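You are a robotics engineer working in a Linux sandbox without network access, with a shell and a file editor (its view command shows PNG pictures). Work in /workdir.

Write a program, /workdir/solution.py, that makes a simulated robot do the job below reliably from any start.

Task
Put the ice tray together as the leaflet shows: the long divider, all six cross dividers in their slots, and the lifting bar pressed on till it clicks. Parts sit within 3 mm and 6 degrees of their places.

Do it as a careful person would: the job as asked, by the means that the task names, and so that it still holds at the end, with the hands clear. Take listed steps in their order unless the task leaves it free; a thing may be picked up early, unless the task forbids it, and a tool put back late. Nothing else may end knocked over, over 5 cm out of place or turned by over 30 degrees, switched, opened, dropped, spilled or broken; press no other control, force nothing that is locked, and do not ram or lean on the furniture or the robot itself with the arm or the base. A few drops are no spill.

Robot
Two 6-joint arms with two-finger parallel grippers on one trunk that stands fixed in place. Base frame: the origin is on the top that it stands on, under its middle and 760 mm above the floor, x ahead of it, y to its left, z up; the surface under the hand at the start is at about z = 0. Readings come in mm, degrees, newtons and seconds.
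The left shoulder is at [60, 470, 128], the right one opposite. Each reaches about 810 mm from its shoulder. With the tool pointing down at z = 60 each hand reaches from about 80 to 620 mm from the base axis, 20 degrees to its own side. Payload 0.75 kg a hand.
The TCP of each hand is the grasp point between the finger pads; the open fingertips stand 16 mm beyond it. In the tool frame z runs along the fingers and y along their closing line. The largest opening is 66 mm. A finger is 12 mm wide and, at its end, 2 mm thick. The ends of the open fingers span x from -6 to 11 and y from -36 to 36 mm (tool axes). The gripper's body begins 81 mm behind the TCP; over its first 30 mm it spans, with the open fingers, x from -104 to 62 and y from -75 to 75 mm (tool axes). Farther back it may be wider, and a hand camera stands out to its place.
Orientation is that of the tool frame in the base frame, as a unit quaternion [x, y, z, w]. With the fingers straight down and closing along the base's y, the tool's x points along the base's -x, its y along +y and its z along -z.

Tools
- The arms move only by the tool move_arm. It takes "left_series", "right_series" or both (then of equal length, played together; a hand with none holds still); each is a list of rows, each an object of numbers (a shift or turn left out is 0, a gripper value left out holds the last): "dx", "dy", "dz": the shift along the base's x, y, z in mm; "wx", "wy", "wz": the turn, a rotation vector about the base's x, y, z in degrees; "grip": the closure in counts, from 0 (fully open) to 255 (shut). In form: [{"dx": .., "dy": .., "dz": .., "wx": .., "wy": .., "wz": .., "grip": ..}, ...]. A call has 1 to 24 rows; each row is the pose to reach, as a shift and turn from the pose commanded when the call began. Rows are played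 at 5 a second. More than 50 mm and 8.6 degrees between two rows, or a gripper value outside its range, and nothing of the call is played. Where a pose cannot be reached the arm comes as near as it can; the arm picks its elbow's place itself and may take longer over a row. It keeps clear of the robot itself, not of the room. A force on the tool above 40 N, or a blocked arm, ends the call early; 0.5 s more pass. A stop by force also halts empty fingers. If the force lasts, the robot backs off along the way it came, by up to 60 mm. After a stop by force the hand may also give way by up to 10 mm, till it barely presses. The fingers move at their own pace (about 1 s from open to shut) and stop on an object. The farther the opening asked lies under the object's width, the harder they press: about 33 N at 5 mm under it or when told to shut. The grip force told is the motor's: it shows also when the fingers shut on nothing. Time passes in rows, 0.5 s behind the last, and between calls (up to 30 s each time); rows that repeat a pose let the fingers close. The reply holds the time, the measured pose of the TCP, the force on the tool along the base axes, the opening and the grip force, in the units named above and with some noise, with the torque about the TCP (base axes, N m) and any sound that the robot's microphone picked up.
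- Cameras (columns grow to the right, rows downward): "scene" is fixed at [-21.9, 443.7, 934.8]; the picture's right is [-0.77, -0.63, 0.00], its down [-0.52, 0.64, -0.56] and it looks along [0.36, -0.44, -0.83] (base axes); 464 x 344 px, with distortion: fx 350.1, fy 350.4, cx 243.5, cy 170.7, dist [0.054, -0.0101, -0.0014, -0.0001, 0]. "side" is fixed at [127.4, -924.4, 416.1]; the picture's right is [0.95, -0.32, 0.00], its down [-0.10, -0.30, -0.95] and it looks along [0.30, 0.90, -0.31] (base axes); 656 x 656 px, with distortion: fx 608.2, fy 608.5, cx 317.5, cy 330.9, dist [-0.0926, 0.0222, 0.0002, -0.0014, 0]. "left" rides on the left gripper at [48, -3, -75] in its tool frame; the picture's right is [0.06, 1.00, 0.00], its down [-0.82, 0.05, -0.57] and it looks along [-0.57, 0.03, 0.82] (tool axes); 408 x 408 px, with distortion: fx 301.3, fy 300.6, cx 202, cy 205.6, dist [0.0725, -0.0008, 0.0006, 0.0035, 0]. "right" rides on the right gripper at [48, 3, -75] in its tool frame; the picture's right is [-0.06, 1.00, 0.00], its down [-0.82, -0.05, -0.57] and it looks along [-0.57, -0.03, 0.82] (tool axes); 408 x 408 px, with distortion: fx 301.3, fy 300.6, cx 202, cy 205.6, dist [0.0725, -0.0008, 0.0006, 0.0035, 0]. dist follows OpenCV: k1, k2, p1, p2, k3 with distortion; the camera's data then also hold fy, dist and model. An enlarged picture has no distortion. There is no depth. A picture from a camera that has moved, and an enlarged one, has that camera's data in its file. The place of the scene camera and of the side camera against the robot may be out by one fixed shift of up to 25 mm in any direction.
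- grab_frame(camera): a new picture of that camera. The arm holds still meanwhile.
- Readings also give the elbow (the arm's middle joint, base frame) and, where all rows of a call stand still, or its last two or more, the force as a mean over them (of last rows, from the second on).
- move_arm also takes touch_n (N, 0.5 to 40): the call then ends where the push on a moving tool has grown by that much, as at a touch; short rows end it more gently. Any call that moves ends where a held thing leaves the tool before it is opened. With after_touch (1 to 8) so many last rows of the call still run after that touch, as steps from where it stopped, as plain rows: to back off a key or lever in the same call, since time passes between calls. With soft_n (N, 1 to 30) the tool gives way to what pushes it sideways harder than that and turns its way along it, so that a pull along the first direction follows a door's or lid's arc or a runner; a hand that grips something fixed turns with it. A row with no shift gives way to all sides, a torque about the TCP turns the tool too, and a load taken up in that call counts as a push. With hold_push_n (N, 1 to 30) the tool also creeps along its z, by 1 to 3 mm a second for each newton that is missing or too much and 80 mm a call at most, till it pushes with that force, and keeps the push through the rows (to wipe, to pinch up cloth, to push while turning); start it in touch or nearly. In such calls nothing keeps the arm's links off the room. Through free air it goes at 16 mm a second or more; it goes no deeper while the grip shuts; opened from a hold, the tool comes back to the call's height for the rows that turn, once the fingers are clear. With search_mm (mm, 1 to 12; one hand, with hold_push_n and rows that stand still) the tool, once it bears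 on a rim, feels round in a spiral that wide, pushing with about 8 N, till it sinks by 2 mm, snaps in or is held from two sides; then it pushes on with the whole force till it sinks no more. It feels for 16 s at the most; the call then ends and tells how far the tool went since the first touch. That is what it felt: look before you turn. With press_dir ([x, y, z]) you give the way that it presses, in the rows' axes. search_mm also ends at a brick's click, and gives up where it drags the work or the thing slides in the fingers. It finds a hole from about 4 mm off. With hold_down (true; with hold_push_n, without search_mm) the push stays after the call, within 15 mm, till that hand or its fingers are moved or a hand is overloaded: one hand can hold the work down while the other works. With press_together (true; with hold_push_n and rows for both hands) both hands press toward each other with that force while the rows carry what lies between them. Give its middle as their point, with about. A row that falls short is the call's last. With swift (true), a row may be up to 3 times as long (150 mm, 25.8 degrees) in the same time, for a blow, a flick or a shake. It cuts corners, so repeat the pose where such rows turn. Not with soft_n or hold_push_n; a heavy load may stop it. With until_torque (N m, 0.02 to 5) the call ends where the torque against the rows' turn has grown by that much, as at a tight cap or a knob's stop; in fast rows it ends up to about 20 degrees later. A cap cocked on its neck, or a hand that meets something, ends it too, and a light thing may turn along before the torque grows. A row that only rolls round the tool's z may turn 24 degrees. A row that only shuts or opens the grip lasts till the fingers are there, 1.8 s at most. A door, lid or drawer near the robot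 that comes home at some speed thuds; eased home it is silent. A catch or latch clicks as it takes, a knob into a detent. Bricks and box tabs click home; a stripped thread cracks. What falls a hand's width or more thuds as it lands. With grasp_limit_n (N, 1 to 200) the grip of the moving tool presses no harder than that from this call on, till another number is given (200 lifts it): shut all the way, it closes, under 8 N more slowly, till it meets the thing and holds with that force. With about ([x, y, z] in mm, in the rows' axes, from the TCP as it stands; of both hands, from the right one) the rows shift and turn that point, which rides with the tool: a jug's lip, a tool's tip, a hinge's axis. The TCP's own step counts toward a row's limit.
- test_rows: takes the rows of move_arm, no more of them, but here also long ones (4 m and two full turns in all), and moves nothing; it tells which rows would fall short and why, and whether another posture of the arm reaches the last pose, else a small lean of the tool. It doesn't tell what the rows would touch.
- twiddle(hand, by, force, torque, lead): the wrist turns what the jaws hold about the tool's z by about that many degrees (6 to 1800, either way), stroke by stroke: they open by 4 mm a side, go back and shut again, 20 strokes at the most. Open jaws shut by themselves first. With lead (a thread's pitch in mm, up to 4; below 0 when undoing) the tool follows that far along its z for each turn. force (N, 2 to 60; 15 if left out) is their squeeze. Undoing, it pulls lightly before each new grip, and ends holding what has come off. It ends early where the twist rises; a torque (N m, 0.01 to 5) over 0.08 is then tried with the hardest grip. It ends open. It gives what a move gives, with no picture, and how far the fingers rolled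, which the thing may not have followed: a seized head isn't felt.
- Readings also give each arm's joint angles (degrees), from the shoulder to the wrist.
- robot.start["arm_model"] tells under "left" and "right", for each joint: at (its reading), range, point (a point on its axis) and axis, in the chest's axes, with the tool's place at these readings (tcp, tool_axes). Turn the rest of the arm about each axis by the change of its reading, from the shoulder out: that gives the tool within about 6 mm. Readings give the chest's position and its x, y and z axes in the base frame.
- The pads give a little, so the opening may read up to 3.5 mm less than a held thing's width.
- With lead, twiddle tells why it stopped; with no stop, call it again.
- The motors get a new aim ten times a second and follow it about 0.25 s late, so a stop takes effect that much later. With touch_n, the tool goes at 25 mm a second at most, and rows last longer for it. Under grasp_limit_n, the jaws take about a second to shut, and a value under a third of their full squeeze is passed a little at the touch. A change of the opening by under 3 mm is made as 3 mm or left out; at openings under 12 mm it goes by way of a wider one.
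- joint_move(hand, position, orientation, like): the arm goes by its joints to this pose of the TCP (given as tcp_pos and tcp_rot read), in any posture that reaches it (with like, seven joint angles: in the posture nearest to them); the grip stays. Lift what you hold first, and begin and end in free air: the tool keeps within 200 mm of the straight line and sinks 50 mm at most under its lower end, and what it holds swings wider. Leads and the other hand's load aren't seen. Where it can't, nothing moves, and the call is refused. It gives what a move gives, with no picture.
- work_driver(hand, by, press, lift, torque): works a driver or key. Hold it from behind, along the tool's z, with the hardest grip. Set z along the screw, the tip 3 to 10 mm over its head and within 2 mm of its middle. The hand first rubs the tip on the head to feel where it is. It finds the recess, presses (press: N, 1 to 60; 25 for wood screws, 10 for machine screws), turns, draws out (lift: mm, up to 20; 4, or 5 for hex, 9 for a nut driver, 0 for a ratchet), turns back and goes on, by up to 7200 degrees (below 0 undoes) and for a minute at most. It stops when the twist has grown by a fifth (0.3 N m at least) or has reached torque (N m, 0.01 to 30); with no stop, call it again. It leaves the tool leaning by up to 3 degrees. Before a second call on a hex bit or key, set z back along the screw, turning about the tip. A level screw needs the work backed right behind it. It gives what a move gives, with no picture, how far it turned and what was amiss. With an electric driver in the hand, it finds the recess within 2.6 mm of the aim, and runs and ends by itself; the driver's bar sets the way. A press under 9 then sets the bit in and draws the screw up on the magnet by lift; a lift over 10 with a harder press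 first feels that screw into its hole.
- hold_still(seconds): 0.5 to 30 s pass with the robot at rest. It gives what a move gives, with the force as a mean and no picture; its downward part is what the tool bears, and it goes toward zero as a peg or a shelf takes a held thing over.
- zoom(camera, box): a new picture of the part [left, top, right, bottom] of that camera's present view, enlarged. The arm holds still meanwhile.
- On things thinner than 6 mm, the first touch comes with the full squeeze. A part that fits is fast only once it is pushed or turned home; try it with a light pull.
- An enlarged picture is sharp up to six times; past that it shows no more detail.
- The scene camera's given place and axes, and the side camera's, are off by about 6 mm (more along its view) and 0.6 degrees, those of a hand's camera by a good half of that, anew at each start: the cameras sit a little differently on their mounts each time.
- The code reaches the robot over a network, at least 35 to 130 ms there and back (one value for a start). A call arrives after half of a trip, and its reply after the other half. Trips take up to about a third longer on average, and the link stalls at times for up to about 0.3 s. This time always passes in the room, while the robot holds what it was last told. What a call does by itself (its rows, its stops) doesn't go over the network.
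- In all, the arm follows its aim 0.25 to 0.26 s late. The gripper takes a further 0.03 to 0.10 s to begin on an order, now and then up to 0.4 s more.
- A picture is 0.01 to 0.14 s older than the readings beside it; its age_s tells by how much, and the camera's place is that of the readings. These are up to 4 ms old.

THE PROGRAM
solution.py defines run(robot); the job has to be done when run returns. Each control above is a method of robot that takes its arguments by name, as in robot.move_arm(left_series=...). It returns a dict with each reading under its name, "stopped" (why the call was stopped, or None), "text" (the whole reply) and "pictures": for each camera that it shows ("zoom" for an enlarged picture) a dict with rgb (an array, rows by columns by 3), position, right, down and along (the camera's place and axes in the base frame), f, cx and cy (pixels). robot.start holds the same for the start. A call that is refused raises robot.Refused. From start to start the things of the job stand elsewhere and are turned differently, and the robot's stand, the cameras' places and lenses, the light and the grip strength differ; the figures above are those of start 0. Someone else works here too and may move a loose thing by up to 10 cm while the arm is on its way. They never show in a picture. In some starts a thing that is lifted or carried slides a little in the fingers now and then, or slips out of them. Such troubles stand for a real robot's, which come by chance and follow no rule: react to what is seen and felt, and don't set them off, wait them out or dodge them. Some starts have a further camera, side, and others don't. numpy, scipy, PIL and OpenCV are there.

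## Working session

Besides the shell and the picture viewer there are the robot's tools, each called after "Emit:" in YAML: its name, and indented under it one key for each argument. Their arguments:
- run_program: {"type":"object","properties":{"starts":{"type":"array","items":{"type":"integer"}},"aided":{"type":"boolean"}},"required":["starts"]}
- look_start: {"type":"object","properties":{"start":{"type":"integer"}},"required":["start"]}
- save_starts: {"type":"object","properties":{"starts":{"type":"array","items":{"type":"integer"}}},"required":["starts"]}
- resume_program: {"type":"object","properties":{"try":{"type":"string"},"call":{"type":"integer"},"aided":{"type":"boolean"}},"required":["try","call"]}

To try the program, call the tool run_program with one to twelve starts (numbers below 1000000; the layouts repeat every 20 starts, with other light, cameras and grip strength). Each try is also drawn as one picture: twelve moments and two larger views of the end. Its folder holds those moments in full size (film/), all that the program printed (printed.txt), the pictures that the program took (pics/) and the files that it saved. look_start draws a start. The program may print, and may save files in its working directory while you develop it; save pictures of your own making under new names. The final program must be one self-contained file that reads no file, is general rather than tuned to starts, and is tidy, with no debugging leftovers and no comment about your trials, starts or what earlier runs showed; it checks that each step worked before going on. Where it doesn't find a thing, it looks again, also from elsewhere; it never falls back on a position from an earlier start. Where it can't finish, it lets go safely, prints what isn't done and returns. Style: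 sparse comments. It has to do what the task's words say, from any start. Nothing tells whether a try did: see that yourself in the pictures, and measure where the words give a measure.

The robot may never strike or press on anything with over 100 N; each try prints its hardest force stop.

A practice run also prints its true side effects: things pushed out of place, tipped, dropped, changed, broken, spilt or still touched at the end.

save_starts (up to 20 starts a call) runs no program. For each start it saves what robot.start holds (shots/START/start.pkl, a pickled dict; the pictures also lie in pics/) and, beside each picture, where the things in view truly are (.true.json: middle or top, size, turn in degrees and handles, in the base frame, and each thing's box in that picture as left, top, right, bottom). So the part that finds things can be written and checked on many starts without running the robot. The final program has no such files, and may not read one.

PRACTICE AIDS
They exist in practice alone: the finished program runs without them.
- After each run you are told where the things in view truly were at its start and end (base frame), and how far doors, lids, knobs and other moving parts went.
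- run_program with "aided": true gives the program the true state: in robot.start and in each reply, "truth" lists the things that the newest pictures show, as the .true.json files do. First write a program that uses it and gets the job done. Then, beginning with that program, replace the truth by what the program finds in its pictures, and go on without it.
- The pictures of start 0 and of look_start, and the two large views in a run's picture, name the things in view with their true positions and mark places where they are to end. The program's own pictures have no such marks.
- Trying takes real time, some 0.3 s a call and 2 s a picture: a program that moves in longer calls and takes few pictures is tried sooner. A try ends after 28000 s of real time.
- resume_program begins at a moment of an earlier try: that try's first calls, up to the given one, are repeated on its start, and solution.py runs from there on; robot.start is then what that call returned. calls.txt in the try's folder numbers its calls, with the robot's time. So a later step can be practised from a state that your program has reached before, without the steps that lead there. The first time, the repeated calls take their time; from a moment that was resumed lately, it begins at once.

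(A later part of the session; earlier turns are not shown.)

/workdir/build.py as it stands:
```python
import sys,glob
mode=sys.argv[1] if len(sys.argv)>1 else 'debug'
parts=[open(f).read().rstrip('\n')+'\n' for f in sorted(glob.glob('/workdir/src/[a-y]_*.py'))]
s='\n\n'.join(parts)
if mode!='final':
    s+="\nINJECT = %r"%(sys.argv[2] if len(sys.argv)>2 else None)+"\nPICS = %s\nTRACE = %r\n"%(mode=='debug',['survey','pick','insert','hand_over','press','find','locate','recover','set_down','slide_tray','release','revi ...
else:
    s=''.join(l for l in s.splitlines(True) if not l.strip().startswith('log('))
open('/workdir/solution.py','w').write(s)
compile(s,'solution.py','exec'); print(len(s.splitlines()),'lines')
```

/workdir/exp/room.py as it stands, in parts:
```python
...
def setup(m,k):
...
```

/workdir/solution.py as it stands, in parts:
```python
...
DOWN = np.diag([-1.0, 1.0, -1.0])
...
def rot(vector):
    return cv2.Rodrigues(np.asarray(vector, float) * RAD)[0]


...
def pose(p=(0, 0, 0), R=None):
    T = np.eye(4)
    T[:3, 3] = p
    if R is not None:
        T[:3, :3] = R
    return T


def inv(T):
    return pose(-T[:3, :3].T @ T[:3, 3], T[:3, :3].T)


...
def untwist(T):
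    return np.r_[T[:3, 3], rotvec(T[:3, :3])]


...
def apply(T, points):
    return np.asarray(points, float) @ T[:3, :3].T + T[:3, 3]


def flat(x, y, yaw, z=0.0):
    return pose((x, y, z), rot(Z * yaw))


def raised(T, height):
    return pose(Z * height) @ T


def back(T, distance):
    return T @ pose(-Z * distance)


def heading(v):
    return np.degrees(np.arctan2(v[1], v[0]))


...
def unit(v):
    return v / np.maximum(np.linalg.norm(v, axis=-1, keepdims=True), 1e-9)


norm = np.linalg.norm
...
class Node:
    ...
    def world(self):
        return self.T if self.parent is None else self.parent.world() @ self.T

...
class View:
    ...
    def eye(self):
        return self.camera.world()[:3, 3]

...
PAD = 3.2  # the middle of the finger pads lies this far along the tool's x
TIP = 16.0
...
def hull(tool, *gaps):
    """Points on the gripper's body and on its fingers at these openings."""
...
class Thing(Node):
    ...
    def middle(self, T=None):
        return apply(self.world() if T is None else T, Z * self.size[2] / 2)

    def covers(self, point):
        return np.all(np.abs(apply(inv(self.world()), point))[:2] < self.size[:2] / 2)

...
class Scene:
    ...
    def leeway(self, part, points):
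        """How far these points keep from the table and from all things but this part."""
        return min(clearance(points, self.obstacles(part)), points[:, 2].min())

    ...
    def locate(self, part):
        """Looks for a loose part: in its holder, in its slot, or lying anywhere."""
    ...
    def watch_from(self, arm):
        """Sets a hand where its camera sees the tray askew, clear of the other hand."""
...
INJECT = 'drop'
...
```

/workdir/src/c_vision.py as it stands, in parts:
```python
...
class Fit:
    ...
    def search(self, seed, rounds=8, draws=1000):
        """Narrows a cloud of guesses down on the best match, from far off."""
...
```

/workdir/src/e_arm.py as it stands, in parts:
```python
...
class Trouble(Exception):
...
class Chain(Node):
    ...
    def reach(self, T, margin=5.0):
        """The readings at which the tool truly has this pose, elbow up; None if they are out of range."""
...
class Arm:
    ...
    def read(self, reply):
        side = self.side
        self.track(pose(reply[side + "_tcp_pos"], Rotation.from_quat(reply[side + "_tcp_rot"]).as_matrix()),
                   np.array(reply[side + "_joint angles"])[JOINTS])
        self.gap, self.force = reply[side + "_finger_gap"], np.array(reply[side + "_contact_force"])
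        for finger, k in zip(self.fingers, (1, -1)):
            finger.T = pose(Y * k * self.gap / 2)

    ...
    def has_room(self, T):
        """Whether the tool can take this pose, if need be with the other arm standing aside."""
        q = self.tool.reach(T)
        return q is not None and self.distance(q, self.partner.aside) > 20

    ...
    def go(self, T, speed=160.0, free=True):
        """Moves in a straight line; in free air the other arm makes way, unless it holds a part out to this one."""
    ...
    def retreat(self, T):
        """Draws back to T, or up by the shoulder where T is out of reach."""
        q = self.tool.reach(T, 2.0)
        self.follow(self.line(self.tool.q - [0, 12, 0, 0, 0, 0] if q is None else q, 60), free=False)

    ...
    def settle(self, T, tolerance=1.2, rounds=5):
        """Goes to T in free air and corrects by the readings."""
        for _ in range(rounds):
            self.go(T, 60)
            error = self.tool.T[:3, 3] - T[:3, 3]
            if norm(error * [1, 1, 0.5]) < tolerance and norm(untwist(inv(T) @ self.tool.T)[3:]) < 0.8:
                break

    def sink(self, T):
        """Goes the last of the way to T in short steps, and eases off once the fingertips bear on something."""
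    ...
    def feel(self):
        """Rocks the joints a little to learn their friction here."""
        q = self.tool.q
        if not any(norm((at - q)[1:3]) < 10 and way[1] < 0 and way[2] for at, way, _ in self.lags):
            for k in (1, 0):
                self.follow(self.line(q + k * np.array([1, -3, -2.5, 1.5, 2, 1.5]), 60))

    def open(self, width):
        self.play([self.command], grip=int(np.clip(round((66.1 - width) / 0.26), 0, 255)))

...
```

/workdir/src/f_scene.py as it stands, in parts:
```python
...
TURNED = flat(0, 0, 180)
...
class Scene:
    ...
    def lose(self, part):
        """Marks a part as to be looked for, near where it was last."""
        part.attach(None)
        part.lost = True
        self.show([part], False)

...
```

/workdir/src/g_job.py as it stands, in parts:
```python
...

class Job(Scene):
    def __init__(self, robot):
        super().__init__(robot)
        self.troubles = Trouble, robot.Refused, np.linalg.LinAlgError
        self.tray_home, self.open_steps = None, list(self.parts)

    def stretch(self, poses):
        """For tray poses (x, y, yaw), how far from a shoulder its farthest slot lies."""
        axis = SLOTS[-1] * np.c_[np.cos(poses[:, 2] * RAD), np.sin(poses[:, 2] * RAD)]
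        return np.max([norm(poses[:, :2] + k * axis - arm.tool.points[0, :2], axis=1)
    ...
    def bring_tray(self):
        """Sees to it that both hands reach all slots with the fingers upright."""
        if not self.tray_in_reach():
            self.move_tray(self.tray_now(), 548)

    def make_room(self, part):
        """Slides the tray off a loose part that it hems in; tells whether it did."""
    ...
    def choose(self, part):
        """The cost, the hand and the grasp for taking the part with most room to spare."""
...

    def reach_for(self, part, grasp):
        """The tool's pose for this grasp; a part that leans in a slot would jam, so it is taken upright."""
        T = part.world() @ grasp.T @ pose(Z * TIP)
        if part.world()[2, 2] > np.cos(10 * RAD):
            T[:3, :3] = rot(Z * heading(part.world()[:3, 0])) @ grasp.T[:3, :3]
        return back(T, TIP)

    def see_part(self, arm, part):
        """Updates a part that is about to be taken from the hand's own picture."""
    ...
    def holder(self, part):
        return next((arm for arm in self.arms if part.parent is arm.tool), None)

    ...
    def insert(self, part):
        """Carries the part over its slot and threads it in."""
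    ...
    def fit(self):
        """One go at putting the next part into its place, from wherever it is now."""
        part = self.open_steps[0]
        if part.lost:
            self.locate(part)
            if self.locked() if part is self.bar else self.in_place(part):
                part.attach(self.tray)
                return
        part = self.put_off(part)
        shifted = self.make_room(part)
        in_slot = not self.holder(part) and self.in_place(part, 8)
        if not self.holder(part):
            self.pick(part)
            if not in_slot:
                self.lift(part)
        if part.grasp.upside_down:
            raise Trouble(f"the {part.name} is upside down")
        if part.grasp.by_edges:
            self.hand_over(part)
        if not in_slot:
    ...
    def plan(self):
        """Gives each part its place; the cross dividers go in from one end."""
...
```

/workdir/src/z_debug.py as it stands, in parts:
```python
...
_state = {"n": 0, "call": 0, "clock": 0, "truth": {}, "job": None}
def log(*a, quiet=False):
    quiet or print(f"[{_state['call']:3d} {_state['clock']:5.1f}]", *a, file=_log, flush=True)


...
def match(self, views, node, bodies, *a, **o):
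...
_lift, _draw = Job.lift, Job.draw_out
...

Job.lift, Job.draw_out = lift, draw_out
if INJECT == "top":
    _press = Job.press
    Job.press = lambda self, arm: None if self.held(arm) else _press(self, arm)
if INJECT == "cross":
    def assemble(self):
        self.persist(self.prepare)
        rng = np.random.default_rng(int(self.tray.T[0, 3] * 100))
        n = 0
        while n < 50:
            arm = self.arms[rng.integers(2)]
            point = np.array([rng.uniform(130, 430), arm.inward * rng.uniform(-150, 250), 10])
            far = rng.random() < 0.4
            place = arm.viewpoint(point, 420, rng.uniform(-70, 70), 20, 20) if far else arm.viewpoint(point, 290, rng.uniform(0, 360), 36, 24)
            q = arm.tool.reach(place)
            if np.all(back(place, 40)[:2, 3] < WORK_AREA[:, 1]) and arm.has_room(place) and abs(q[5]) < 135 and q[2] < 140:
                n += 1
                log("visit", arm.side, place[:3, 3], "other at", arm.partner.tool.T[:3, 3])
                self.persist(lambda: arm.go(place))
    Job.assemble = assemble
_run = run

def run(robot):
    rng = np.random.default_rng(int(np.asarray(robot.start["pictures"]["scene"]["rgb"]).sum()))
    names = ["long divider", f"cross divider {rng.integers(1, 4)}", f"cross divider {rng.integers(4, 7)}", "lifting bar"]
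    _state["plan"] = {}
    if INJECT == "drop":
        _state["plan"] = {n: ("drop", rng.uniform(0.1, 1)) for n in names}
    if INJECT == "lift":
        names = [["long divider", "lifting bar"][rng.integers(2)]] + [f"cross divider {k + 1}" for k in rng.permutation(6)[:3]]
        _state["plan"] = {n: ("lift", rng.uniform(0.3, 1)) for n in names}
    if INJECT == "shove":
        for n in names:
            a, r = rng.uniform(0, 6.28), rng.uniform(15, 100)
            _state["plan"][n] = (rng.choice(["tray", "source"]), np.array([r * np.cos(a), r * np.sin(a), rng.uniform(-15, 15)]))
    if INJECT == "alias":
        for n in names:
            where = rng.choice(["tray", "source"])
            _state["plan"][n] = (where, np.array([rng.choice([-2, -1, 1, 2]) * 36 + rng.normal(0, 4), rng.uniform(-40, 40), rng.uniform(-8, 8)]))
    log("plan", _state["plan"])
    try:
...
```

```bash
cd /workdir && cat > exp/pinch.py <<'E'
import glob,re,collections
rows=[]
for f in sorted(glob.glob('/workdir/runs/0*/log.txt')):
    L=[l.rstrip() for l in open(f) if not re.match(r'\[.*?\] m\d',l)]
    z=None; at=None
    for i,l in enumerate(L):
        m=re.search(r'inspect .*array\(\[(.*?)\]\), array\(\[(.*?)\]\)',l)
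        if m: z=[float(v) for v in m[1].split(',')][2], [float(v) for v in m[2].split(',')][2]
        m=re.search(r'at grasp \[(.*?)\]',l)
        if m: at=[float(v) for v in m[1].split()]
        m=re.search(r'\] gap (\S+) (47.7|34|42|34.0|42.0)$',l)
        if m:
            nxt=[x for x in L[i+1:i+12] if 'hand_over' in x or 'TROUBLE' in x][:1]
            res='ok' if nxt and 'hand_over' in nxt[0] else ('slip' if nxt and 'slipped' in nxt[0] else 'miss')
            rows.append((f.split('/')[-2],m[2],z,at[2] if at else None,m[1],res))
for r in rows:
    if int(r[0][:3])>=30: print(*r)
E
python3 exp/pinch.py | awk '{print}' | column -c 200 | head -120
```

```text
bash: column: command not found
```

```bash
cd /workdir && python3 exp/pinch.py | sed 's/_start/ /; s/[(),]//g' | awk '{printf "%s%s", $0, (NR%3?" | ":"\n")}'
```

```text
039 119 47.7 23.6 -0.0 -0.4 46.8 slip | 039 119 47.7 22.9 0.2 -0.2 46.8 ok | 050 202 34 11.9 -0.2 1.0 32.8 ok
050 202 47.7 21.5 0.7 0.1 46.9 slip | 050 202 47.7 22.4 0.1 0.5 46.8 ok | 050 202 47.7 22.9 0.2 -0.9 46.8 ok
050 202 47.7 17.8 -0.8 -0.6 46.8 ok | 050 207 34 13.0 -0.3 -2.5 32.9 ok | 050 207 47.7 23.0 0.1 -0.0 46.8 ok
050 213 47.7 23.0 0.1 0.3 46.8 ok | 051 200 34 16.2 -0.9 0.8 32.8 ok | 051 200 47.7 15.5 0.1 -0.8 46.9 ok
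051 200 47.7 1.4 -0.0 0.1 46.9 ok | 051 200 47.7 13.6 -2.5 -0.7 46.9 slip | 051 200 47.7 13.8 -2.5 -0.1 46.9 ok
051 204 34 7.1 0.1 -0.1 32.8 ok | 051 204 47.7 4.2 0.1 0.7 47.9 ok | 051 204 47.7 2.3 -0.3 -1.5 46.9 ok
051 207 42 11.7 0.0 0.4 40.9 ok | 051 207 47.7 22.8 0.2 0.6 46.8 ok | 051 207 47.7 13.0 -2.2 -0.8 46.8 ok
051 208 34 1.7 -0.3 0.6 32.8 ok | 051 208 47.7 23.6 -0.2 -0.6 46.8 slip | 051 208 47.7 22.8 0.1 -0.3 12.6 miss
051 208 47.7 1.5 1.9 -0.9 0.0 miss | 051 208 47.7 0.9 -0.2 0.6 46.8 ok | 051 211 47.7 25.7 1.9 -0.1 46.8 ok
051 211 47.7 1.3 0.1 0.1 46.8 ok | 051 215 34 11.9 -0.1 0.2 32.8 ok | 051 215 47.7 22.9 0.1 -1.0 13.7 miss
051 215 47.7 11.3 4.9 0.2 46.8 ok | 051 215 47.7 11.1 5.1 -5.0 0.0 miss | 051 215 47.7 10.4 5.2 -5.6 0.0 miss
051 215 47.7 10.5 5.2 -5.2 0.0 miss | 051 215 47.7 11.5 4.9 -5.4 0.0 miss | 
```

```bash
cd /workdir && sed -i 's/if int(r\[0\]\[:3\])>=30/if int(r[0][:3])<39/' exp/pinch.py && python3 exp/pinch.py | sed 's/_start/ /; s/[(),]//g' | awk '{printf "%s%s", $0, (NR%3?" | ":"\n")}'; ls runs | sed 's/_start.*//' | uniq -c | awk '{printf "%s:%s ",$2,$1}'; echo; grep -l "INJECT" runs/*/log.txt | sed 's/runs.//; s/.log.txt//' | tr '\n' ' '; grep -h "\] gap" runs/03[0-8]*/log.txt | awk '{print $NF}' | sort | uniq -c
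```

```text
002:1 004:12 005:1 006:1 007:1 008:2 009:2 010:2 011:2 012:1 013:2 014:2 015:1 016:10 017:2 018:12 019:4 020:2 021:10 022:8 023:4 024:5 025:4 026:4 027:4 028:4 029:4 030:2 031:4 032:2 033:4 034:10 035:6 036:5 037:10 038:2 039:11 040:10 041:10 042:1 043:3 044:8 045:10 046:10 047:1 048:10 049:7 050:3 051:6 
023_start44 023_start45 023_start46 023_start47 024_start44 024_start51 024_start54 024_start55 024_start57 025_start44 025_start51 025_start54 025_start57 026_start54 026_start55 026_start62 026_start63 027_start55 027_start63 027_start64 027_start65 028_start55 028_start66 028_start67 028_start68 029_start69 029_start70 029_start71 029_start72 030_start69 030_start73 031_start69 031_start74 031_start75 031_start76 033_start67 033_start79 033_start80 033_start81 035_start92 035_start93 035_start94 035_start95 035_start96 035_start97 036_start94 036_start95 036_start97 036_start98 036_start99 050_start202 050_start207 050_start213 051_start200 051_start204 051_start207 051_start208 051_start211 051_start215       2 12.0
      1 24.3
      1 25.3
      2 25.4
      1 25.5
      1 26.2
      1 28.3
      1 28.4
      1 28.5
      2 28.6
      2 28.7
      2 28.9
      3 29.3
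      2 29.5
      2 29.6
      4 29.8
      9 29.9
      4 3
     14 3.0
      7 30.0
      6 30.1
      1 30.2
      4 30.3
      3 30.4
      4 30.5
      2 30.6
      2 30.8
      3 30.9
      5 31.0
      3 31.1
      3 31.2
      5 31.3
      1 31.4
      2 31.5
      2 31.6
      3 31.7
      5 31.8
      6 31.9
      4 32.0
      8 32.1
      8 32.2
      7 32.3
     10 32.4
     18 32.5
     35 32.6
     22 32.7
     47 32.8
     55 32.9
     53 33.0
     65 33.1
     36 33.2
     27 33.3
     28 33.4
     12 33.5
      9 33.6
      2 33.7
```

```bash
cd /workdir && grep -v '^\[.*\] m[0-9]' runs/035_start94/log.txt | grep -B8 -A2 "hand_over cross" | cut -c1-150 | head -40
```

```text
[153 266.8] > locate cross divider 6
[161 283.0] inspect [0.16, 0.11, 0.17] (array([314.3, 151.4,  34.3]), array([0.8, 1.3, 9.9]))
[167 302.8] inspect [-0.15, 0.61, 0.85, 0.61, 0.85, 0.61, 0.85, 0.85, 0.61] (array([303.5, 136.6,  22.9]), array([-0.4, 10. ,  0. ]))
[167 302.8] > pick cross divider 6
[167 302.8] grasp (9.6, 'left', 5, False, array([ 36.2, -14.5,  23.9])) (10.0, 'left', 5, False, array([ 29.8, -14.5,  23.9])) (10.3, 'left', 5, False
[179 327.0] at grasp [-0.4  0.   0.2 -0.2 -0.   0. ]
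[181 333.6] gap 49.5 47.7 33.1
[184 336.5] in hand [-0.3 -1.2 -1.2 -0.   0.   1.1]
[184 336.5] > hand_over cross divider 6
[187 345.9] in hand [-0.1 -1.  -1.2  0.2  0.   1.6]
[190 353.0] TROUBLE the cross divider 6 is not where it was
--
[233 447.2] > find rack 
[236 451.8] > locate cross divider 6
[243 465.0] inspect [0.06, 0.93, 0.68, 0.93, 0.67] (array([233. , -37.3,   5.9]), array([ -0.7, -10. ,  -0. ]))
[243 465.0] > pick cross divider 6
[243 465.0] grasp (7.0, 'right', 5, False, array([-36.2,  14.5,  23.9])) (7.6, 'right', 5, False, array([-29.8,  14.5,  23.9])) (7.8, 'left', 5, False
[258 491.6] at grasp [-0.1  0.8  0.6 -0.3 -0.1  0.2]
[260 494.4] gap 46.8 47.7 32.8
[263 497.4] in hand [ 4.1 -0.5  0.2 -1.3 -0.5 -0.4]
[263 497.4] > hand_over cross divider 6
[266 504.7] in hand [ 4.1 -0.3  0.2 -1.5 -0.2 -0.1]
[278 521.8] at grasp [ 1.2  0.5  0.5 -0.2  0.2 -0.2]
--
[433 890.7] inspect [-0.45, 0.0, 0.01, 0.01, 0.0] (array([448.6, 113.9,  22.3]), array([ 3.3, -8.7, -3.7]))
[440 910.4] inspect [-0.0, 0.37, 0.46, -0.04, 0.09, 0.26, 0.28, 0.29, 0.26] (array([266.9, -37.3,   0.2]), array([-9.9, -0.7,  0.7]))
[444 926.2] inspect [-0.05, 0.92, 0.64, 0.92, 0.04, 0.64, 0.92, 0.92, 0.64] (array([222.2, -89.1,   0.8]), array([-0.7, 10. , -0.1]))
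[444 926.2] > pick cross divider 5
[444 926.2] grasp (-2.9, 'right', 5, False, array([-36.2,  14.5,  23.9])) (-2.6, 'right', 5, False, array([-29.8,  14.5,  23.9])) (-1.5, 'left', 5, Fa
[456 950.4] at grasp [-1.2  0.6  0.8 -0.  -0.2  0.2]
[458 953.0] gap 47.2 47.7 33.0
[461 955.9] in hand [ 1.3  1.6 -0.6 -0.1  1.2  0.7]
[461 955.9] > hand_over cross divider 5
[463 958.9] in hand [ 1.4  1.6 -0.5  0.2  1.1  0.8]
[474 972.8] at grasp [-0.8  0.4 -0.8 -0.1 -0.1 -0.2]
--
[662 1245.1] > locate cross divider 2
[670 1260.3] inspect [-0.09, 0.13, 0.16] (array([316.1, 295.5,  24.8]), array([-0.2, -0.9, 10. ]))
[675 1273.2] inspect [0.12, 0.64, 0.88, 0.64, 0.88, 0.64, 0.88, 0.88, 0.64] (array([333.5, 298.5,  23.7]), array([-2.6, -9.6, -0. ]))
[675 1273.2] > pick cross divider 2
```

```bash
cd /workdir && sed -i 's/(47.7|34|42|34.0|42.0)\$/(47.7|34|42|34.0|42.0)( \\S+)?$/' exp/pinch.py && python3 exp/pinch.py | sed 's/_start/ /; s/[(),]//g' | awk '{printf "%s%s", $0, (NR%3?" | ":"\n")}'
```

```text
023 44 34 11.9 -0.3 -1.9 15.6 miss | 023 44 34 12.7 -0.5 -5.7 62.7 miss | 023 44 34 1.9 -0.2 1.0 32.7 ok
023 44 47.7 23.3 0.1 -1.2 46.4 miss | 023 44 47.7 23.4 0.0 -0.2 46.7 ok | 023 44 47.7 16.9 0.2 -0.4 46.7 ok
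023 44 47.7 1.7 2.3 -1.0 46.7 ok | 023 46 34 2.9 1.5 -0.9 32.9 ok | 023 46 47.7 16.1 0.2 -0.1 46.8 ok
023 46 47.7 0.7 -0.0 0.0 46.8 ok | 023 47 34 5.3 -0.3 0.3 32.9 ok | 024 44 34 5.4 1.7 -10.3 9.5 miss
024 44 42 4.2 1.5 -9.6 0.0 miss | 024 44 34 9.6 -0.0 1.2 32.7 ok | 024 44 47.7 0.8 4.3 -2.1 46.7 ok
024 44 47.7 22.7 0.0 0.2 46.7 ok | 024 44 47.7 2.2 -0.1 -0.2 46.7 ok | 024 51 34 20.8 -0.3 -1.0 32.8 ok
024 51 47.7 16.2 -0.4 0.6 47.2 ok | 024 54 34 16.9 -0.9 -0.5 32.6 ok | 024 54 47.7 23.7 1.8 -0.7 46.7 ok
024 55 34 -0.2 1.0 -0.3 32.9 ok | 024 55 47.7 22.9 0.1 0.2 46.7 ok | 024 55 47.7 0.7 0.0 -0.5 46.7 ok
025 44 34 6.3 -0.0 -0.1 32.7 ok | 025 44 34 35.9 0.3 4.1 32.7 ok | 025 44 47.7 14.4 -2.7 -0.7 46.7 ok
025 44 47.7 23.1 0.1 -0.3 46.7 ok | 025 51 34 24.6 -0.9 -0.3 32.8 ok | 025 51 47.7 23.2 -0.0 -0.4 46.8 miss
025 51 47.7 13.5 0.3 0.6 46.8 ok | 025 57 47.7 1.8 -0.0 0.7 46.7 ok | 026 54 34 11.7 -0.0 0.8 32.6 ok
026 54 47.7 1.6 0.3 -1.1 46.7 ok | 026 54 47.7 22.5 0.1 0.6 47.0 ok | 026 55 34 18.6 -1.0 0.7 32.9 ok
026 62 34 22.5 0.4 0.5 32.8 ok | 026 62 47.7 0.5 0.0 0.1 46.7 ok | 026 62 47.7 22.7 -0.1 0.5 47.0 ok
026 63 34 1.2 -0.1 0.4 32.6 ok | 027 55 34 14.4 -0.1 -0.1 32.9 ok | 027 55 34 2.2 0.0 -1.3 32.9 miss
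027 55 34 3.0 -0.1 -1.0 32.9 ok | 027 55 34 2.5 0.1 -1.1 0.0 miss | 027 55 34 0.3 -0.3 -0.8 32.9 ok
027 55 34 2.4 -0.2 -0.5 32.9 ok | 027 63 34 10.8 -1.8 -0.9 32.6 ok | 027 63 34 22.1 0.3 -1.5 0.0 miss
027 63 34 23.8 -0.3 0.1 32.6 ok | 027 63 47.7 3.3 0.1 -0.3 46.9 ok | 027 63 47.7 37.8 0.1 -0.6 46.9 ok
027 64 47.7 1.2 -0.2 -1.6 46.9 ok | 027 64 47.7 13.9 -2.6 -0.7 46.9 ok | 027 64 47.7 13.0 -2.5 -0.5 46.9 ok
027 65 34 3.0 -0.3 0.6 32.8 ok | 027 65 47.7 0.7 -0.1 0.7 46.8 ok | 028 55 34 2.3 0.2 0.6 32.9 ok
028 55 47.7 0.5 -0.1 -0.8 46.7 ok | 028 55 47.7 13.3 -0.7 0.2 46.7 ok | 028 66 34 17.9 -0.5 -0.5 32.8 ok
028 66 47.7 2.0 -0.1 -0.1 46.9 ok | 028 67 34 11.2 0.1 0.6 32.7 ok | 028 68 34 3.3 -0.6 -0.4 32.8 ok
028 68 47.7 18.5 0.1 0.4 46.8 ok | 028 68 47.7 2.1 -0.1 -0.2 46.8 ok | 028 68 47.7 1.5 -0.1 -1.1 46.8 ok
029 69 47.7 3.7 4.0 -0.1 39.6 miss | 033 67 34 6.1 0.1 -1.3 32.7 miss | 033 67 34 7.5 0.1 -1.1 32.7 ok
033 79 34 2.8 0.0 -0.7 32.8 ok | 033 79 47.7 23.0 0.3 -0.5 2.1 miss | 033 79 47.7 23.4 -0.0 0.7 49.6 ok
033 79 47.7 1.0 -0.0 -0.1 46.8 ok | 033 79 47.7 4.1 3.8 -4.0 13.2 miss | 033 79 47.7 5.0 4.3 -4.3 5.9 miss
033 79 47.7 1.7 3.9 -7.6 11.8 miss | 033 79 47.7 1.8 4.2 -3.9 0.0 miss | 033 79 47.7 0.9 3.0 -3.3 0.0 miss
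033 80 47.7 18.9 0.4 -0.4 46.8 miss | 033 80 47.7 19.6 0.2 -2.0 46.8 ok | 033 80 47.7 20.6 0.1 3.0 46.8 ok
033 80 47.7 15.9 -0.1 -2.6 46.8 ok | 033 81 34 11.8 0.6 -1.2 32.9 miss | 033 81 34 13.2 0.3 -0.7 32.9 ok
033 81 47.7 38.2 0.1 0.0 46.7 ok | 033 81 47.7 38.1 0.0 0.6 46.7 ok | 035 93 47.7 23.6 -0.0 1.5 46.7 ok
035 94 47.7 22.9 0.0 0.2 49.5 ok | 035 94 47.7 5.5 0.2 -0.6 0.0 miss | 035 94 47.7 5.9 -0.0 0.6 46.8 ok
035 94 47.7 0.8 -0.1 0.8 47.2 ok | 035 94 47.7 23.7 -0.0 0.7 46.8 ok | 035 95 42 4.6 2.8 -1.4 40.8 ok
035 96 47.7 23.9 -0.2 -0.7 0.0 miss | 035 96 47.7 22.0 0.4 -0.6 46.8 ok | 035 96 47.7 23.9 -0.1 1.0 46.8 ok
035 97 34 8.6 -2.3 0.0 32.8 ok | 035 97 47.7 24.2 -0.2 0.1 46.9 ok | 035 97 47.7 22.7 0.3 -4.0 21.6 miss
036 94 47.7 23.6 -0.1 0.8 46.8 ok | 036 94 47.7 22.6 0.3 0.5 46.8 ok | 036 95 47.7 11.8 0.7 -0.4 46.8 ok
036 97 47.7 1.4 0.1 -0.7 46.8 ok | 036 97 47.7 1.2 -0.0 -0.9 46.8 ok | 036 99 47.7 12.7 -2.3 -0.8 46.8 ok
```

```bash
cd /workdir && grep -n "def sink" -A 14 src/e_arm.py; grep -n "def choose" -A 22 src/g_job.py; grep -n "def take" -A 26 src/g_job.py; grep -n "sink\|leeway" src/*.py | wc -l; tail -5 runs/051_start215/log.txt; tail -6 runs/051_start208/log.txt; grep "inspect" runs/051_start215/log.txt | tail -1;  grep "inspect" runs/051_start208/log.txt | tail -1
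```

```text
258:    def sink(self, T):
259-        """Goes the last of the way to T in short steps, and eases off once the fingertips bear on something."""
260-        for distance in (6, 4, 2, 0):
261-            self.go(back(T, distance), 60, free=False)
262-            log("sink", distance, untwist(inv(T) @ self.tool.T)[:3], self.force)
263-            if norm(self.force) > 17:
264-                self.go(back(self.tool.T, 0.5), 60, free=False)
265-                break
266-        if norm(self.tool.T[:3, 3] - T[:3, 3]) > 6:
267-            raise Trouble(f"the {self.side} hand met something")
268-
269-    def feel(self):
270-        """Rocks the joints a little to learn their friction here."""
271-        q = self.tool.q
272-        if not any(norm((at - q)[1:3]) < 10 and way[1] < 0 and way[2] for at, way, _ in self.lags):
124:    def choose(self, part):
125-        """The cost, the hand and the grasp for taking the part with most room to spare."""
126-        options = [(np.inf, None, None)]
127-        for grasp in part.grasps():
128-            tool = self.reach_for(part, grasp)
129-            lean = np.degrees(np.arccos(-tool[2, 2].clip(-1, 1)))
130-            room = self.leeway(part, hull(tool, grasp.width, grasp.opening)) if lean < 50 else -np.inf
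131-            for arm in self.arms if room > -3 else ():
132-                ends = [arm.tool.reach(back(tool, d)) for d in (0, 90)]
133-                if all(q is not None for q in ends) and (not grasp.by_edges or self.meeting(arm, part, grasp)):
134-                    # a tightly folded arm is stiff, a stretched one soft and unsure
135-                    posture = max(ends[0][2] - 125, 0) / 3 + max(90 - ends[0][2], 0) / 30 + abs(ends[0][5]) / 200
136-                    repeats = sum(a is arm and np.allclose(g.T, grasp.T) for a, g in part.tried)
137-                    options.append((grasp.cost - 4 * min(room, 2.5) + lean / 20 + posture + 2 * repeats, arm, grasp))
138-        log("grasp", part.name, *[(round(float(o[0]), 1), o[1].side, o[2].cost, bool(o[2].upside_down), o[2].T[:3, 3]) for o in sorted(options[1:], key=lambda o: o[0])[:2]])
139-        return min(options, key=lambda o: o[0])
140-
141-    def put_off(self, part):
142-        """Cross dividers are alike, so one that is hemmed in waits for the others; gives the part to take."""
143-        easy, steps = -4, self.open_steps
144-        spares = [c for c in steps if c in self.crosses and not any(map(self.tray.covers, c.outline()))]
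145-        if part in spares and not self.holder(part) and self.choose(part)[0] > easy:
146-            order = sorted(spares, key=lambda c: max(self.choose(c)[0], easy))
173:    def take(self, arm, part, grasp):
174-        """Closes in on the part along the fingers and grips it."""
175-        wide = min(66, grasp.width + 33)  # wide-open fingers leave the camera a better view
176-        roomy = self.leeway(part, hull(back(self.reach_for(part, grasp), grasp.depth + 6), wide)) > 6
177-        arm.open(wide if roomy else grasp.opening)
178-        arm.go(back(self.reach_for(part, grasp), 90))
179-        arm.feel()
180-        self.see_part(arm, part)
181-        for distance in (grasp.depth + 14, grasp.depth + 6):
182-            arm.settle(back(self.reach_for(part, grasp), distance))
183-            self.see_part(arm, part)
184-        arm.open(grasp.opening)
185-        arm.settle(back(self.reach_for(part, grasp), grasp.depth + 3))
186-        if grasp.by_edges:
187-            arm.sink(self.reach_for(part, grasp))
188-        else:
189-            arm.go(self.reach_for(part, grasp), 60)
190-        log("at grasp", untwist(inv(part.world() @ grasp.T) @ arm.tool.T))
191-        arm.shut(grasp.width)
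192-        offset = untwist(grasp.T @ inv(arm.tool.T) @ part.world())
193-        part.parent, part.T, part.grasp = arm.tool, inv(grasp.T) @ twist(offset * grasp.free), grasp
194-        self.belief.reset(part, 0.35 + grasp.free * [1.2, 1.2, 1.2, 0, 0.7, 0.7] + np.r_[0, 0, 0, 3, 0, 0] * grasp.by_edges)
195-
196-    def see_held(self, part, *views):
197-        """Updates a part in a hand, where it may have slid."""
198-        self.belief.doubt(part, 0.12 + part.grasp.free * [1.5, 1.5, 2.5, 0, 1.5, 1.5])
199-        seen, slack = False, 1 + part.grasp.free * [6, 6, 8, 0, 10, 10]
11
[850 1503.5] rack [306.7 266.    0. ] 95.7
[850 1503.5] board [ 304.8 -310.9    0.1] -91.2
[850 1503.5] left offsets [ 0.6  0.1  0.1 -1.7 -1.1  4.4]
[850 1503.5] right offsets [-2.1  0.4 -0.8  3.9  0.8  1.3]
[850 1503.5] cpu 415.157133238
[861 1714.8] tray [250.3 -32.5   0.2] 18.7
[861 1714.8] rack [318.9 235.4  -0. ] -86.0
[861 1714.8] board [ 298.  -319.3    0. ] -92.8
[861 1714.8] left offsets [-0.5 -0.1  0.4  0.9  1.5 -0.2]
[861 1714.8] right offsets [-0.2 -0.  -0.5  1.3  1.2  1.7]
[861 1714.8] cpu 493.70051501
[837 1473.2] inspect [0.85, 0.36, 0.86, 0.62, 0.4, 0.61, 0.86, 0.86, 0.62] (array([317.3, 332.7,  11.6]), array([-0.9,  8.7,  4.9]))
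[852 1683.6] inspect [0.38, 0.91, 0.3, 0.51, 0.66, 0.66, 0.91, 0.91, 0.66] (array([316.3, 283.1,  10.8]), array([ 0.6, -8.6,  5.1]))
```

```bash
cd /workdir && python3 - <<'E'
p='src/e_arm.py'; s=open(p).read()
old=s[s.index("    def sink(self, T):"):s.index("        if norm(self.tool.T[:3, 3] - T[:3, 3]) > 6:")]
new='''    def sink(self, T, touch):
        """Goes the last of the way to T in short steps; with touch, on till the fingertips bear on something."""
        for distance in (6, 4, 2, 0) + (-1.5, -3) * touch:
            self.go(back(T, distance), 60, free=False)
            log("sink", distance, untwist(inv(T) @ self.tool.T)[:3], self.force)
            if norm(self.force) > 17:
                self.go(back(self.tool.T, 0.5), 60, free=False)
                break
            if distance <= 0 and self.force @ T[:3, 2] < -6:
                break
'''
s=s.replace(old,new)
open(p,'w').write(s)
p='src/g_job.py'; s=open(p).read()
s=s.replace("arm.sink(self.reach_for(part, grasp))","arm.sink(self.reach_for(part, grasp), touch=part is not self.bar)")
s=s.replace('''    def reach_for(self, part, grasp):
''','''    def ways_out(self, part):
        """Gives pushes along a part's length: the cost of taking it afterwards, the hand and its path."""
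        T = part.world()
        for way, travel in itertools.product((1, -1), (30, 44)):
            along = unit(way * T[:3, 0] * [1, 1, 0])
            part.T = pose(travel * along) @ T
            cost, part.T = self.choose(part)[0], T
            for share, yaw, arm in itertools.product((0.15, 0.5, 0.7, 0.85), (90, -90), self.arms):
                R = rot(Z * (heading(along) + yaw)) @ DOWN
                tip = apply(T, part.size * [-way / 2, 0, share]) - 6 * Z
                path = [pose(tip + d * along - R @ (PAD, 0, TIP), R) for d in np.linspace(-15, travel - 4, 6)]
                room = self.leeway(part, np.vstack([hull(back(P, -3), 0) for P in path]))
                if room > 2 and all(arm.has_room(P) for P in (raised(path[0], 100), path[0], path[-1])):
                    yield cost - min(room, 5) + abs(arm.tool.reach(path[0])[5]) / 200, arm, inv(T) @ path

    def dislodge(self, part):
        """Pushes a wedged cross divider with the fingertips till it sticks out far enough to be taken."""
        for _ in range(3 if part in self.crosses and part.parent is None else 0):
            cost = self.choose(part)[0]
            options = [o for o in self.ways_out(part) if o[0] < cost - 8] if cost > 4 else []
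            log("dislodge", cost, sorted(round(float(o[0]), 1) for o in options)[:3])
            if not options or self.tray.covers(part.middle()):
                return
            _, arm, path = min(options, key=lambda o: o[0])
            self.watch_from(arm.partner)
            arm.go(raised(part.world() @ path[0], 100))
            arm.feel()
            for height in (100, 50):
                arm.settle(raised(part.world() @ path[0], height))
                self.see_part(arm, part)
            arm.open(0)
            for height in (12, 0):
                arm.settle(raised(part.world() @ path[0], height), rounds=2)
            arm.go(part.world() @ path[-1], 30, free=False)
            log("pushed", untwist(inv(part.world() @ path[-1]) @ arm.tool.T), arm.force)
            arm.go(raised(arm.tool.T, 90), 80, free=False)
            self.locate(part)

    def reach_for(self, part, grasp):
''')
s=s.replace('''        shifted = self.make_room(part)
''','''        shifted = self.make_room(part)
        self.dislodge(part)
''')
open(p,'w').write(s)
E
python3 build.py final; awk 'length>125' solution.py
cat > exp/wedge.py <<'E'
import sys; sys.path.insert(0,'/workdir/exp')
from room import *
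m=B
def case(name,k,T,keep=()):
    j=setup(m,k); j.bring_tray(); j.plan()
    for p in j.parts[:-1]:
        if not any(p is j.crosses[i] for i in keep): p.parent,p.T=j.tray,p.place
    c=j.crosses[1]; c.parent=None; c.T=j.rack.world()@T
    t=time.time(); cost=j.choose(c)[0]; o=sorted(j.ways_out(c),key=lambda o:o[0])
    print(name,round(cost,1),len(o),[(round(float(x[0]),1),x[1].side,x[2][0][:3,3].round(),x[2][-1][:3,3].round()) for x in o[:2]],'part leeway',round(j.leeway(c,m.apply(c.T,c.shape.points)),1),round(time.time()-t,1))
for k in (8,15,0):
  for s in (1,-1):
    for flip in (0,1):
        F=m.pose(m.Z*47.7,m.rot(m.X*180)) if flip else np.eye(4)
        case('A%d %d %d'%(k,s,flip),k,m.flat(-57+s*10,0,90+ (s<0)*180,11.3)@m.pose(R=m.rot(m.X*59.5))@F)
for x in (-80,-70,-60): case('flat',8,m.flat(x,3,90,22.7)@m.pose(R=m.rot(m.X*90)))
for tilt,x,z in ((40,-57+38-33,22),(25,-57+38-23,11),(55,-57+38-42,22),(15,-57+38-14,11)): case('B%d'%tilt,8,m.flat(x,0,90,z)@m.pose(R=m.rot(m.X*tilt)),keep=(2,))
E
python3 exp/wedge.py
```

```text
1898 lines
A8 1 0 14.7 8 [(-7.9, 'left', array([-62.,   7.,  48.]), array([-8.,  7., 48.])), (-7.4, 'left', array([-62.,  10.,  43.]), array([-8., 10., 43.]))] part leeway 0.7 2.1
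A8 1 1 14.7 8 [(-7.9, 'left', array([-63.,  -7.,  -1.]), array([-8., -7., -1.])), (-7.4, 'left', array([-62., -10.,   5.]), array([ -8., -10.,   5.]))] part leeway 0.7 2.3
A8 -1 0 12.6 8 [(-7.6, 'left', array([62., 10., 43.]), array([ 7., 10., 43.])), (-7.3, 'left', array([62.,  7., 48.]), array([ 7.,  7., 48.]))] part leeway 0.7 2.4
A8 -1 1 12.6 8 [(-7.6, 'left', array([ 62., -10.,   5.]), array([  7., -10.,   5.])), (-7.3, 'left', array([62., -7., -1.]), array([ 7., -7., -1.]))] part leeway 0.7 2.1
A15 1 0 14.3 8 [(-7.9, 'left', array([-62.,   7.,  48.]), array([-8.,  7., 48.])), (-7.4, 'left', array([-62.,  10.,  43.]), array([-8., 10., 43.]))] part leeway 0.7 1.9
A15 1 1 14.3 8 [(-7.9, 'left', array([-62.,  -7.,  -1.]), array([-8., -7., -1.])), (-7.4, 'left', array([-62., -10.,   5.]), array([ -8., -10.,   5.]))] part leeway 0.7 2.2
A15 -1 0 12.6 8 [(-7.6, 'left', array([62., 10., 43.]), array([ 8., 10., 43.])), (-7.3, 'left', array([62.,  7., 48.]), array([ 8.,  7., 48.]))] part leeway 0.7 2.6
A15 -1 1 12.6 8 [(-7.6, 'left', array([ 62., -10.,   5.]), array([  8., -10.,   5.])), (-7.3, 'left', array([62., -7., -1.]), array([ 8., -7., -1.]))] part leeway 0.7 2.5
A0 1 0 15.0 8 [(-7.8, 'left', array([-62.,   7.,  48.]), array([-8.,  7., 48.])), (-7.4, 'left', array([-62.,  10.,  43.]), array([-8., 10., 43.]))] part leeway 0.7 2.3
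A0 1 1 15.0 8 [(-7.8, 'left', array([-62.,  -7.,  -1.]), array([-8., -7., -1.])), (-7.4, 'left', array([-62., -10.,   5.]), array([ -8., -10.,   5.]))] part leeway 0.7 2.3
A0 -1 0 12.6 8 [(-7.6, 'left', array([62., 10., 43.]), array([ 8., 10., 43.])), (-7.4, 'left', array([62.,  7., 48.]), array([ 8.,  7., 48.]))] part leeway 0.7 2.2
A0 -1 1 12.6 8 [(-7.6, 'left', array([ 62., -10.,   5.]), array([  8., -10.,   5.])), (-7.4, 'left', array([62., -7., -1.]), array([ 8., -7., -1.]))] part leeway 0.7 2.2
flat -4.8 8 [(-7.6, 'left', array([-63.,  10.,  44.]), array([-8., 10., 44.])), (-7.6, 'left', array([-63.,  10.,  44.]), array([-22.,  10.,  44.]))] part leeway -0.0 1.8
flat -4.8 8 [(-7.7, 'left', array([-62.,  10.,  37.]), array([-8., 10., 37.])), (-7.6, 'left', array([-62.,  10.,  37.]), array([-22.,  10.,  37.]))] part leeway -0.0 1.8
flat -4.8 8 [(-7.2, 'left', array([-62.,  10.,  27.]), array([-8., 10., 27.])), (-7.2, 'left', array([-62.,  10.,  27.]), array([-22.,  10.,  27.]))] part leeway -0.0 2.0
B40 8.0 8 [(-11.4, 'left', array([63.,  4., 34.]), array([ 8.,  4., 34.])), (-11.2, 'left', array([-62.,   4.,  34.]), array([-7.,  4., 34.]))] part leeway -0.2 1.0
B25 3.5 8 [(-10.3, 'left', array([62.,  1., 18.]), array([ 8.,  1., 18.])), (-10.0, 'left', array([-63.,   1.,  18.]), array([-8.,  1., 18.]))] part leeway -0.0 0.9
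B55 9.6 16 [(-7.9, 'left', array([-63.,   6.,  32.]), array([-8.,  6., 32.])), (-7.5, 'left', array([-62.,  10.,  27.]), array([-8., 10., 27.]))] part leeway -0.4 2.0
B15 5.3 0 [] part leeway -1.0 0.8
```

```bash
cd /workdir && python3 - <<'E'
p='src/g_job.py'; s=open(p).read()
s=s.replace('''class Job(Scene):
''','''EASY, HARD = -4, 4  # costs of a grasp with room to spare, and of one with none


class Job(Scene):
''')
s=s.replace("        easy, steps = -4, self.open_steps\n","        steps = self.open_steps\n")
s=s.replace("self.choose(part)[0] > easy:","self.choose(part)[0] > EASY:")
s=s.replace("key=lambda c: max(self.choose(c)[0], easy))","key=lambda c: np.clip(self.choose(c)[0], EASY, HARD))")
s=s.replace("if cost > 4 else []","if cost > HARD else []")
open(p,'w').write(s)
p='src/z_debug.py'; s=open(p).read()
s=s.replace('''Job.lift, Job.draw_out = lift, draw_out
''','''Job.lift, Job.draw_out = lift, draw_out
if INJECT == "wedge":
    def lift(self, part):
        _lift(self, part)
        _state["lifts"] = _state.get("lifts", 0) + (part in self.crosses and len(part.tried) == 1 and not part.grasp.by_edges)
        if part in self.crosses and _state["plan"].get(_state["lifts"]):
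            offset, tilt = _state["plan"].pop(_state["lifts"])
            arm, home = self.holder(part), self.rack.world() @ part.home[1]
            home = home @ (TURNED if home[:3, 0] @ part.world()[:3, 0] < 0 else np.eye(4))
            far = np.sign(home[1, 1])
            T = home @ pose((0, far * offset, 2 if 10 < abs(offset) < 28 else 13), rot(X * -far * tilt))
            log("INJECT wedge", part.name, offset, tilt)
            arm.go(raised(T @ inv(part.T), 50))
            arm.settle(raised(T @ inv(part.T), 14))
            arm.go(T @ inv(part.T), 50, free=False)
            self.lose(part)
            arm.open(30)
            arm.retreat(back(arm.tool.T, 110))
            raise Trouble("wedged on purpose")
    Job.lift = lift
''')
s=s.replace('''    if INJECT == "shove":
        for n''','''    if INJECT == "wedge":
        kinds = [(-12, -25), (-14, -25), (-26, 20), (0, 18), (-5, -25), (-19, -25)]
        _state["plan"] = {k: kinds[rng.integers(6)] for k in (2, 4, 5)}
    if INJECT == "shove":
        for n''')
open(p,'w').write(s)
s=open('build.py').read().replace("'press_on_top']","'press_on_top']")
E
head -12 src/g_job.py; python3 build.py nopics wedge
```

```text
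# ---------------------------------------------------------------- the job

EASY, HARD = -4, 4  # costs of a grasp with room to spare, and of one with none


class Job(Scene):
    def __init__(self, robot):
        super().__init__(robot)
        self.troubles = Trouble, robot.Refused, np.linalg.LinAlgError
        self.tray_home, self.open_steps = None, list(self.parts)

    def stretch(self, poses):
2170 lines
```

```bash
cd /workdir && sed -i 's/(0, 18), (-5, -25)/(4, 14), (-5, -25)/; s/            arm.open(30)/            arm.open(22)/' src/z_debug.py && python3 build.py nopics wedge
```

```text
2170 lines
```

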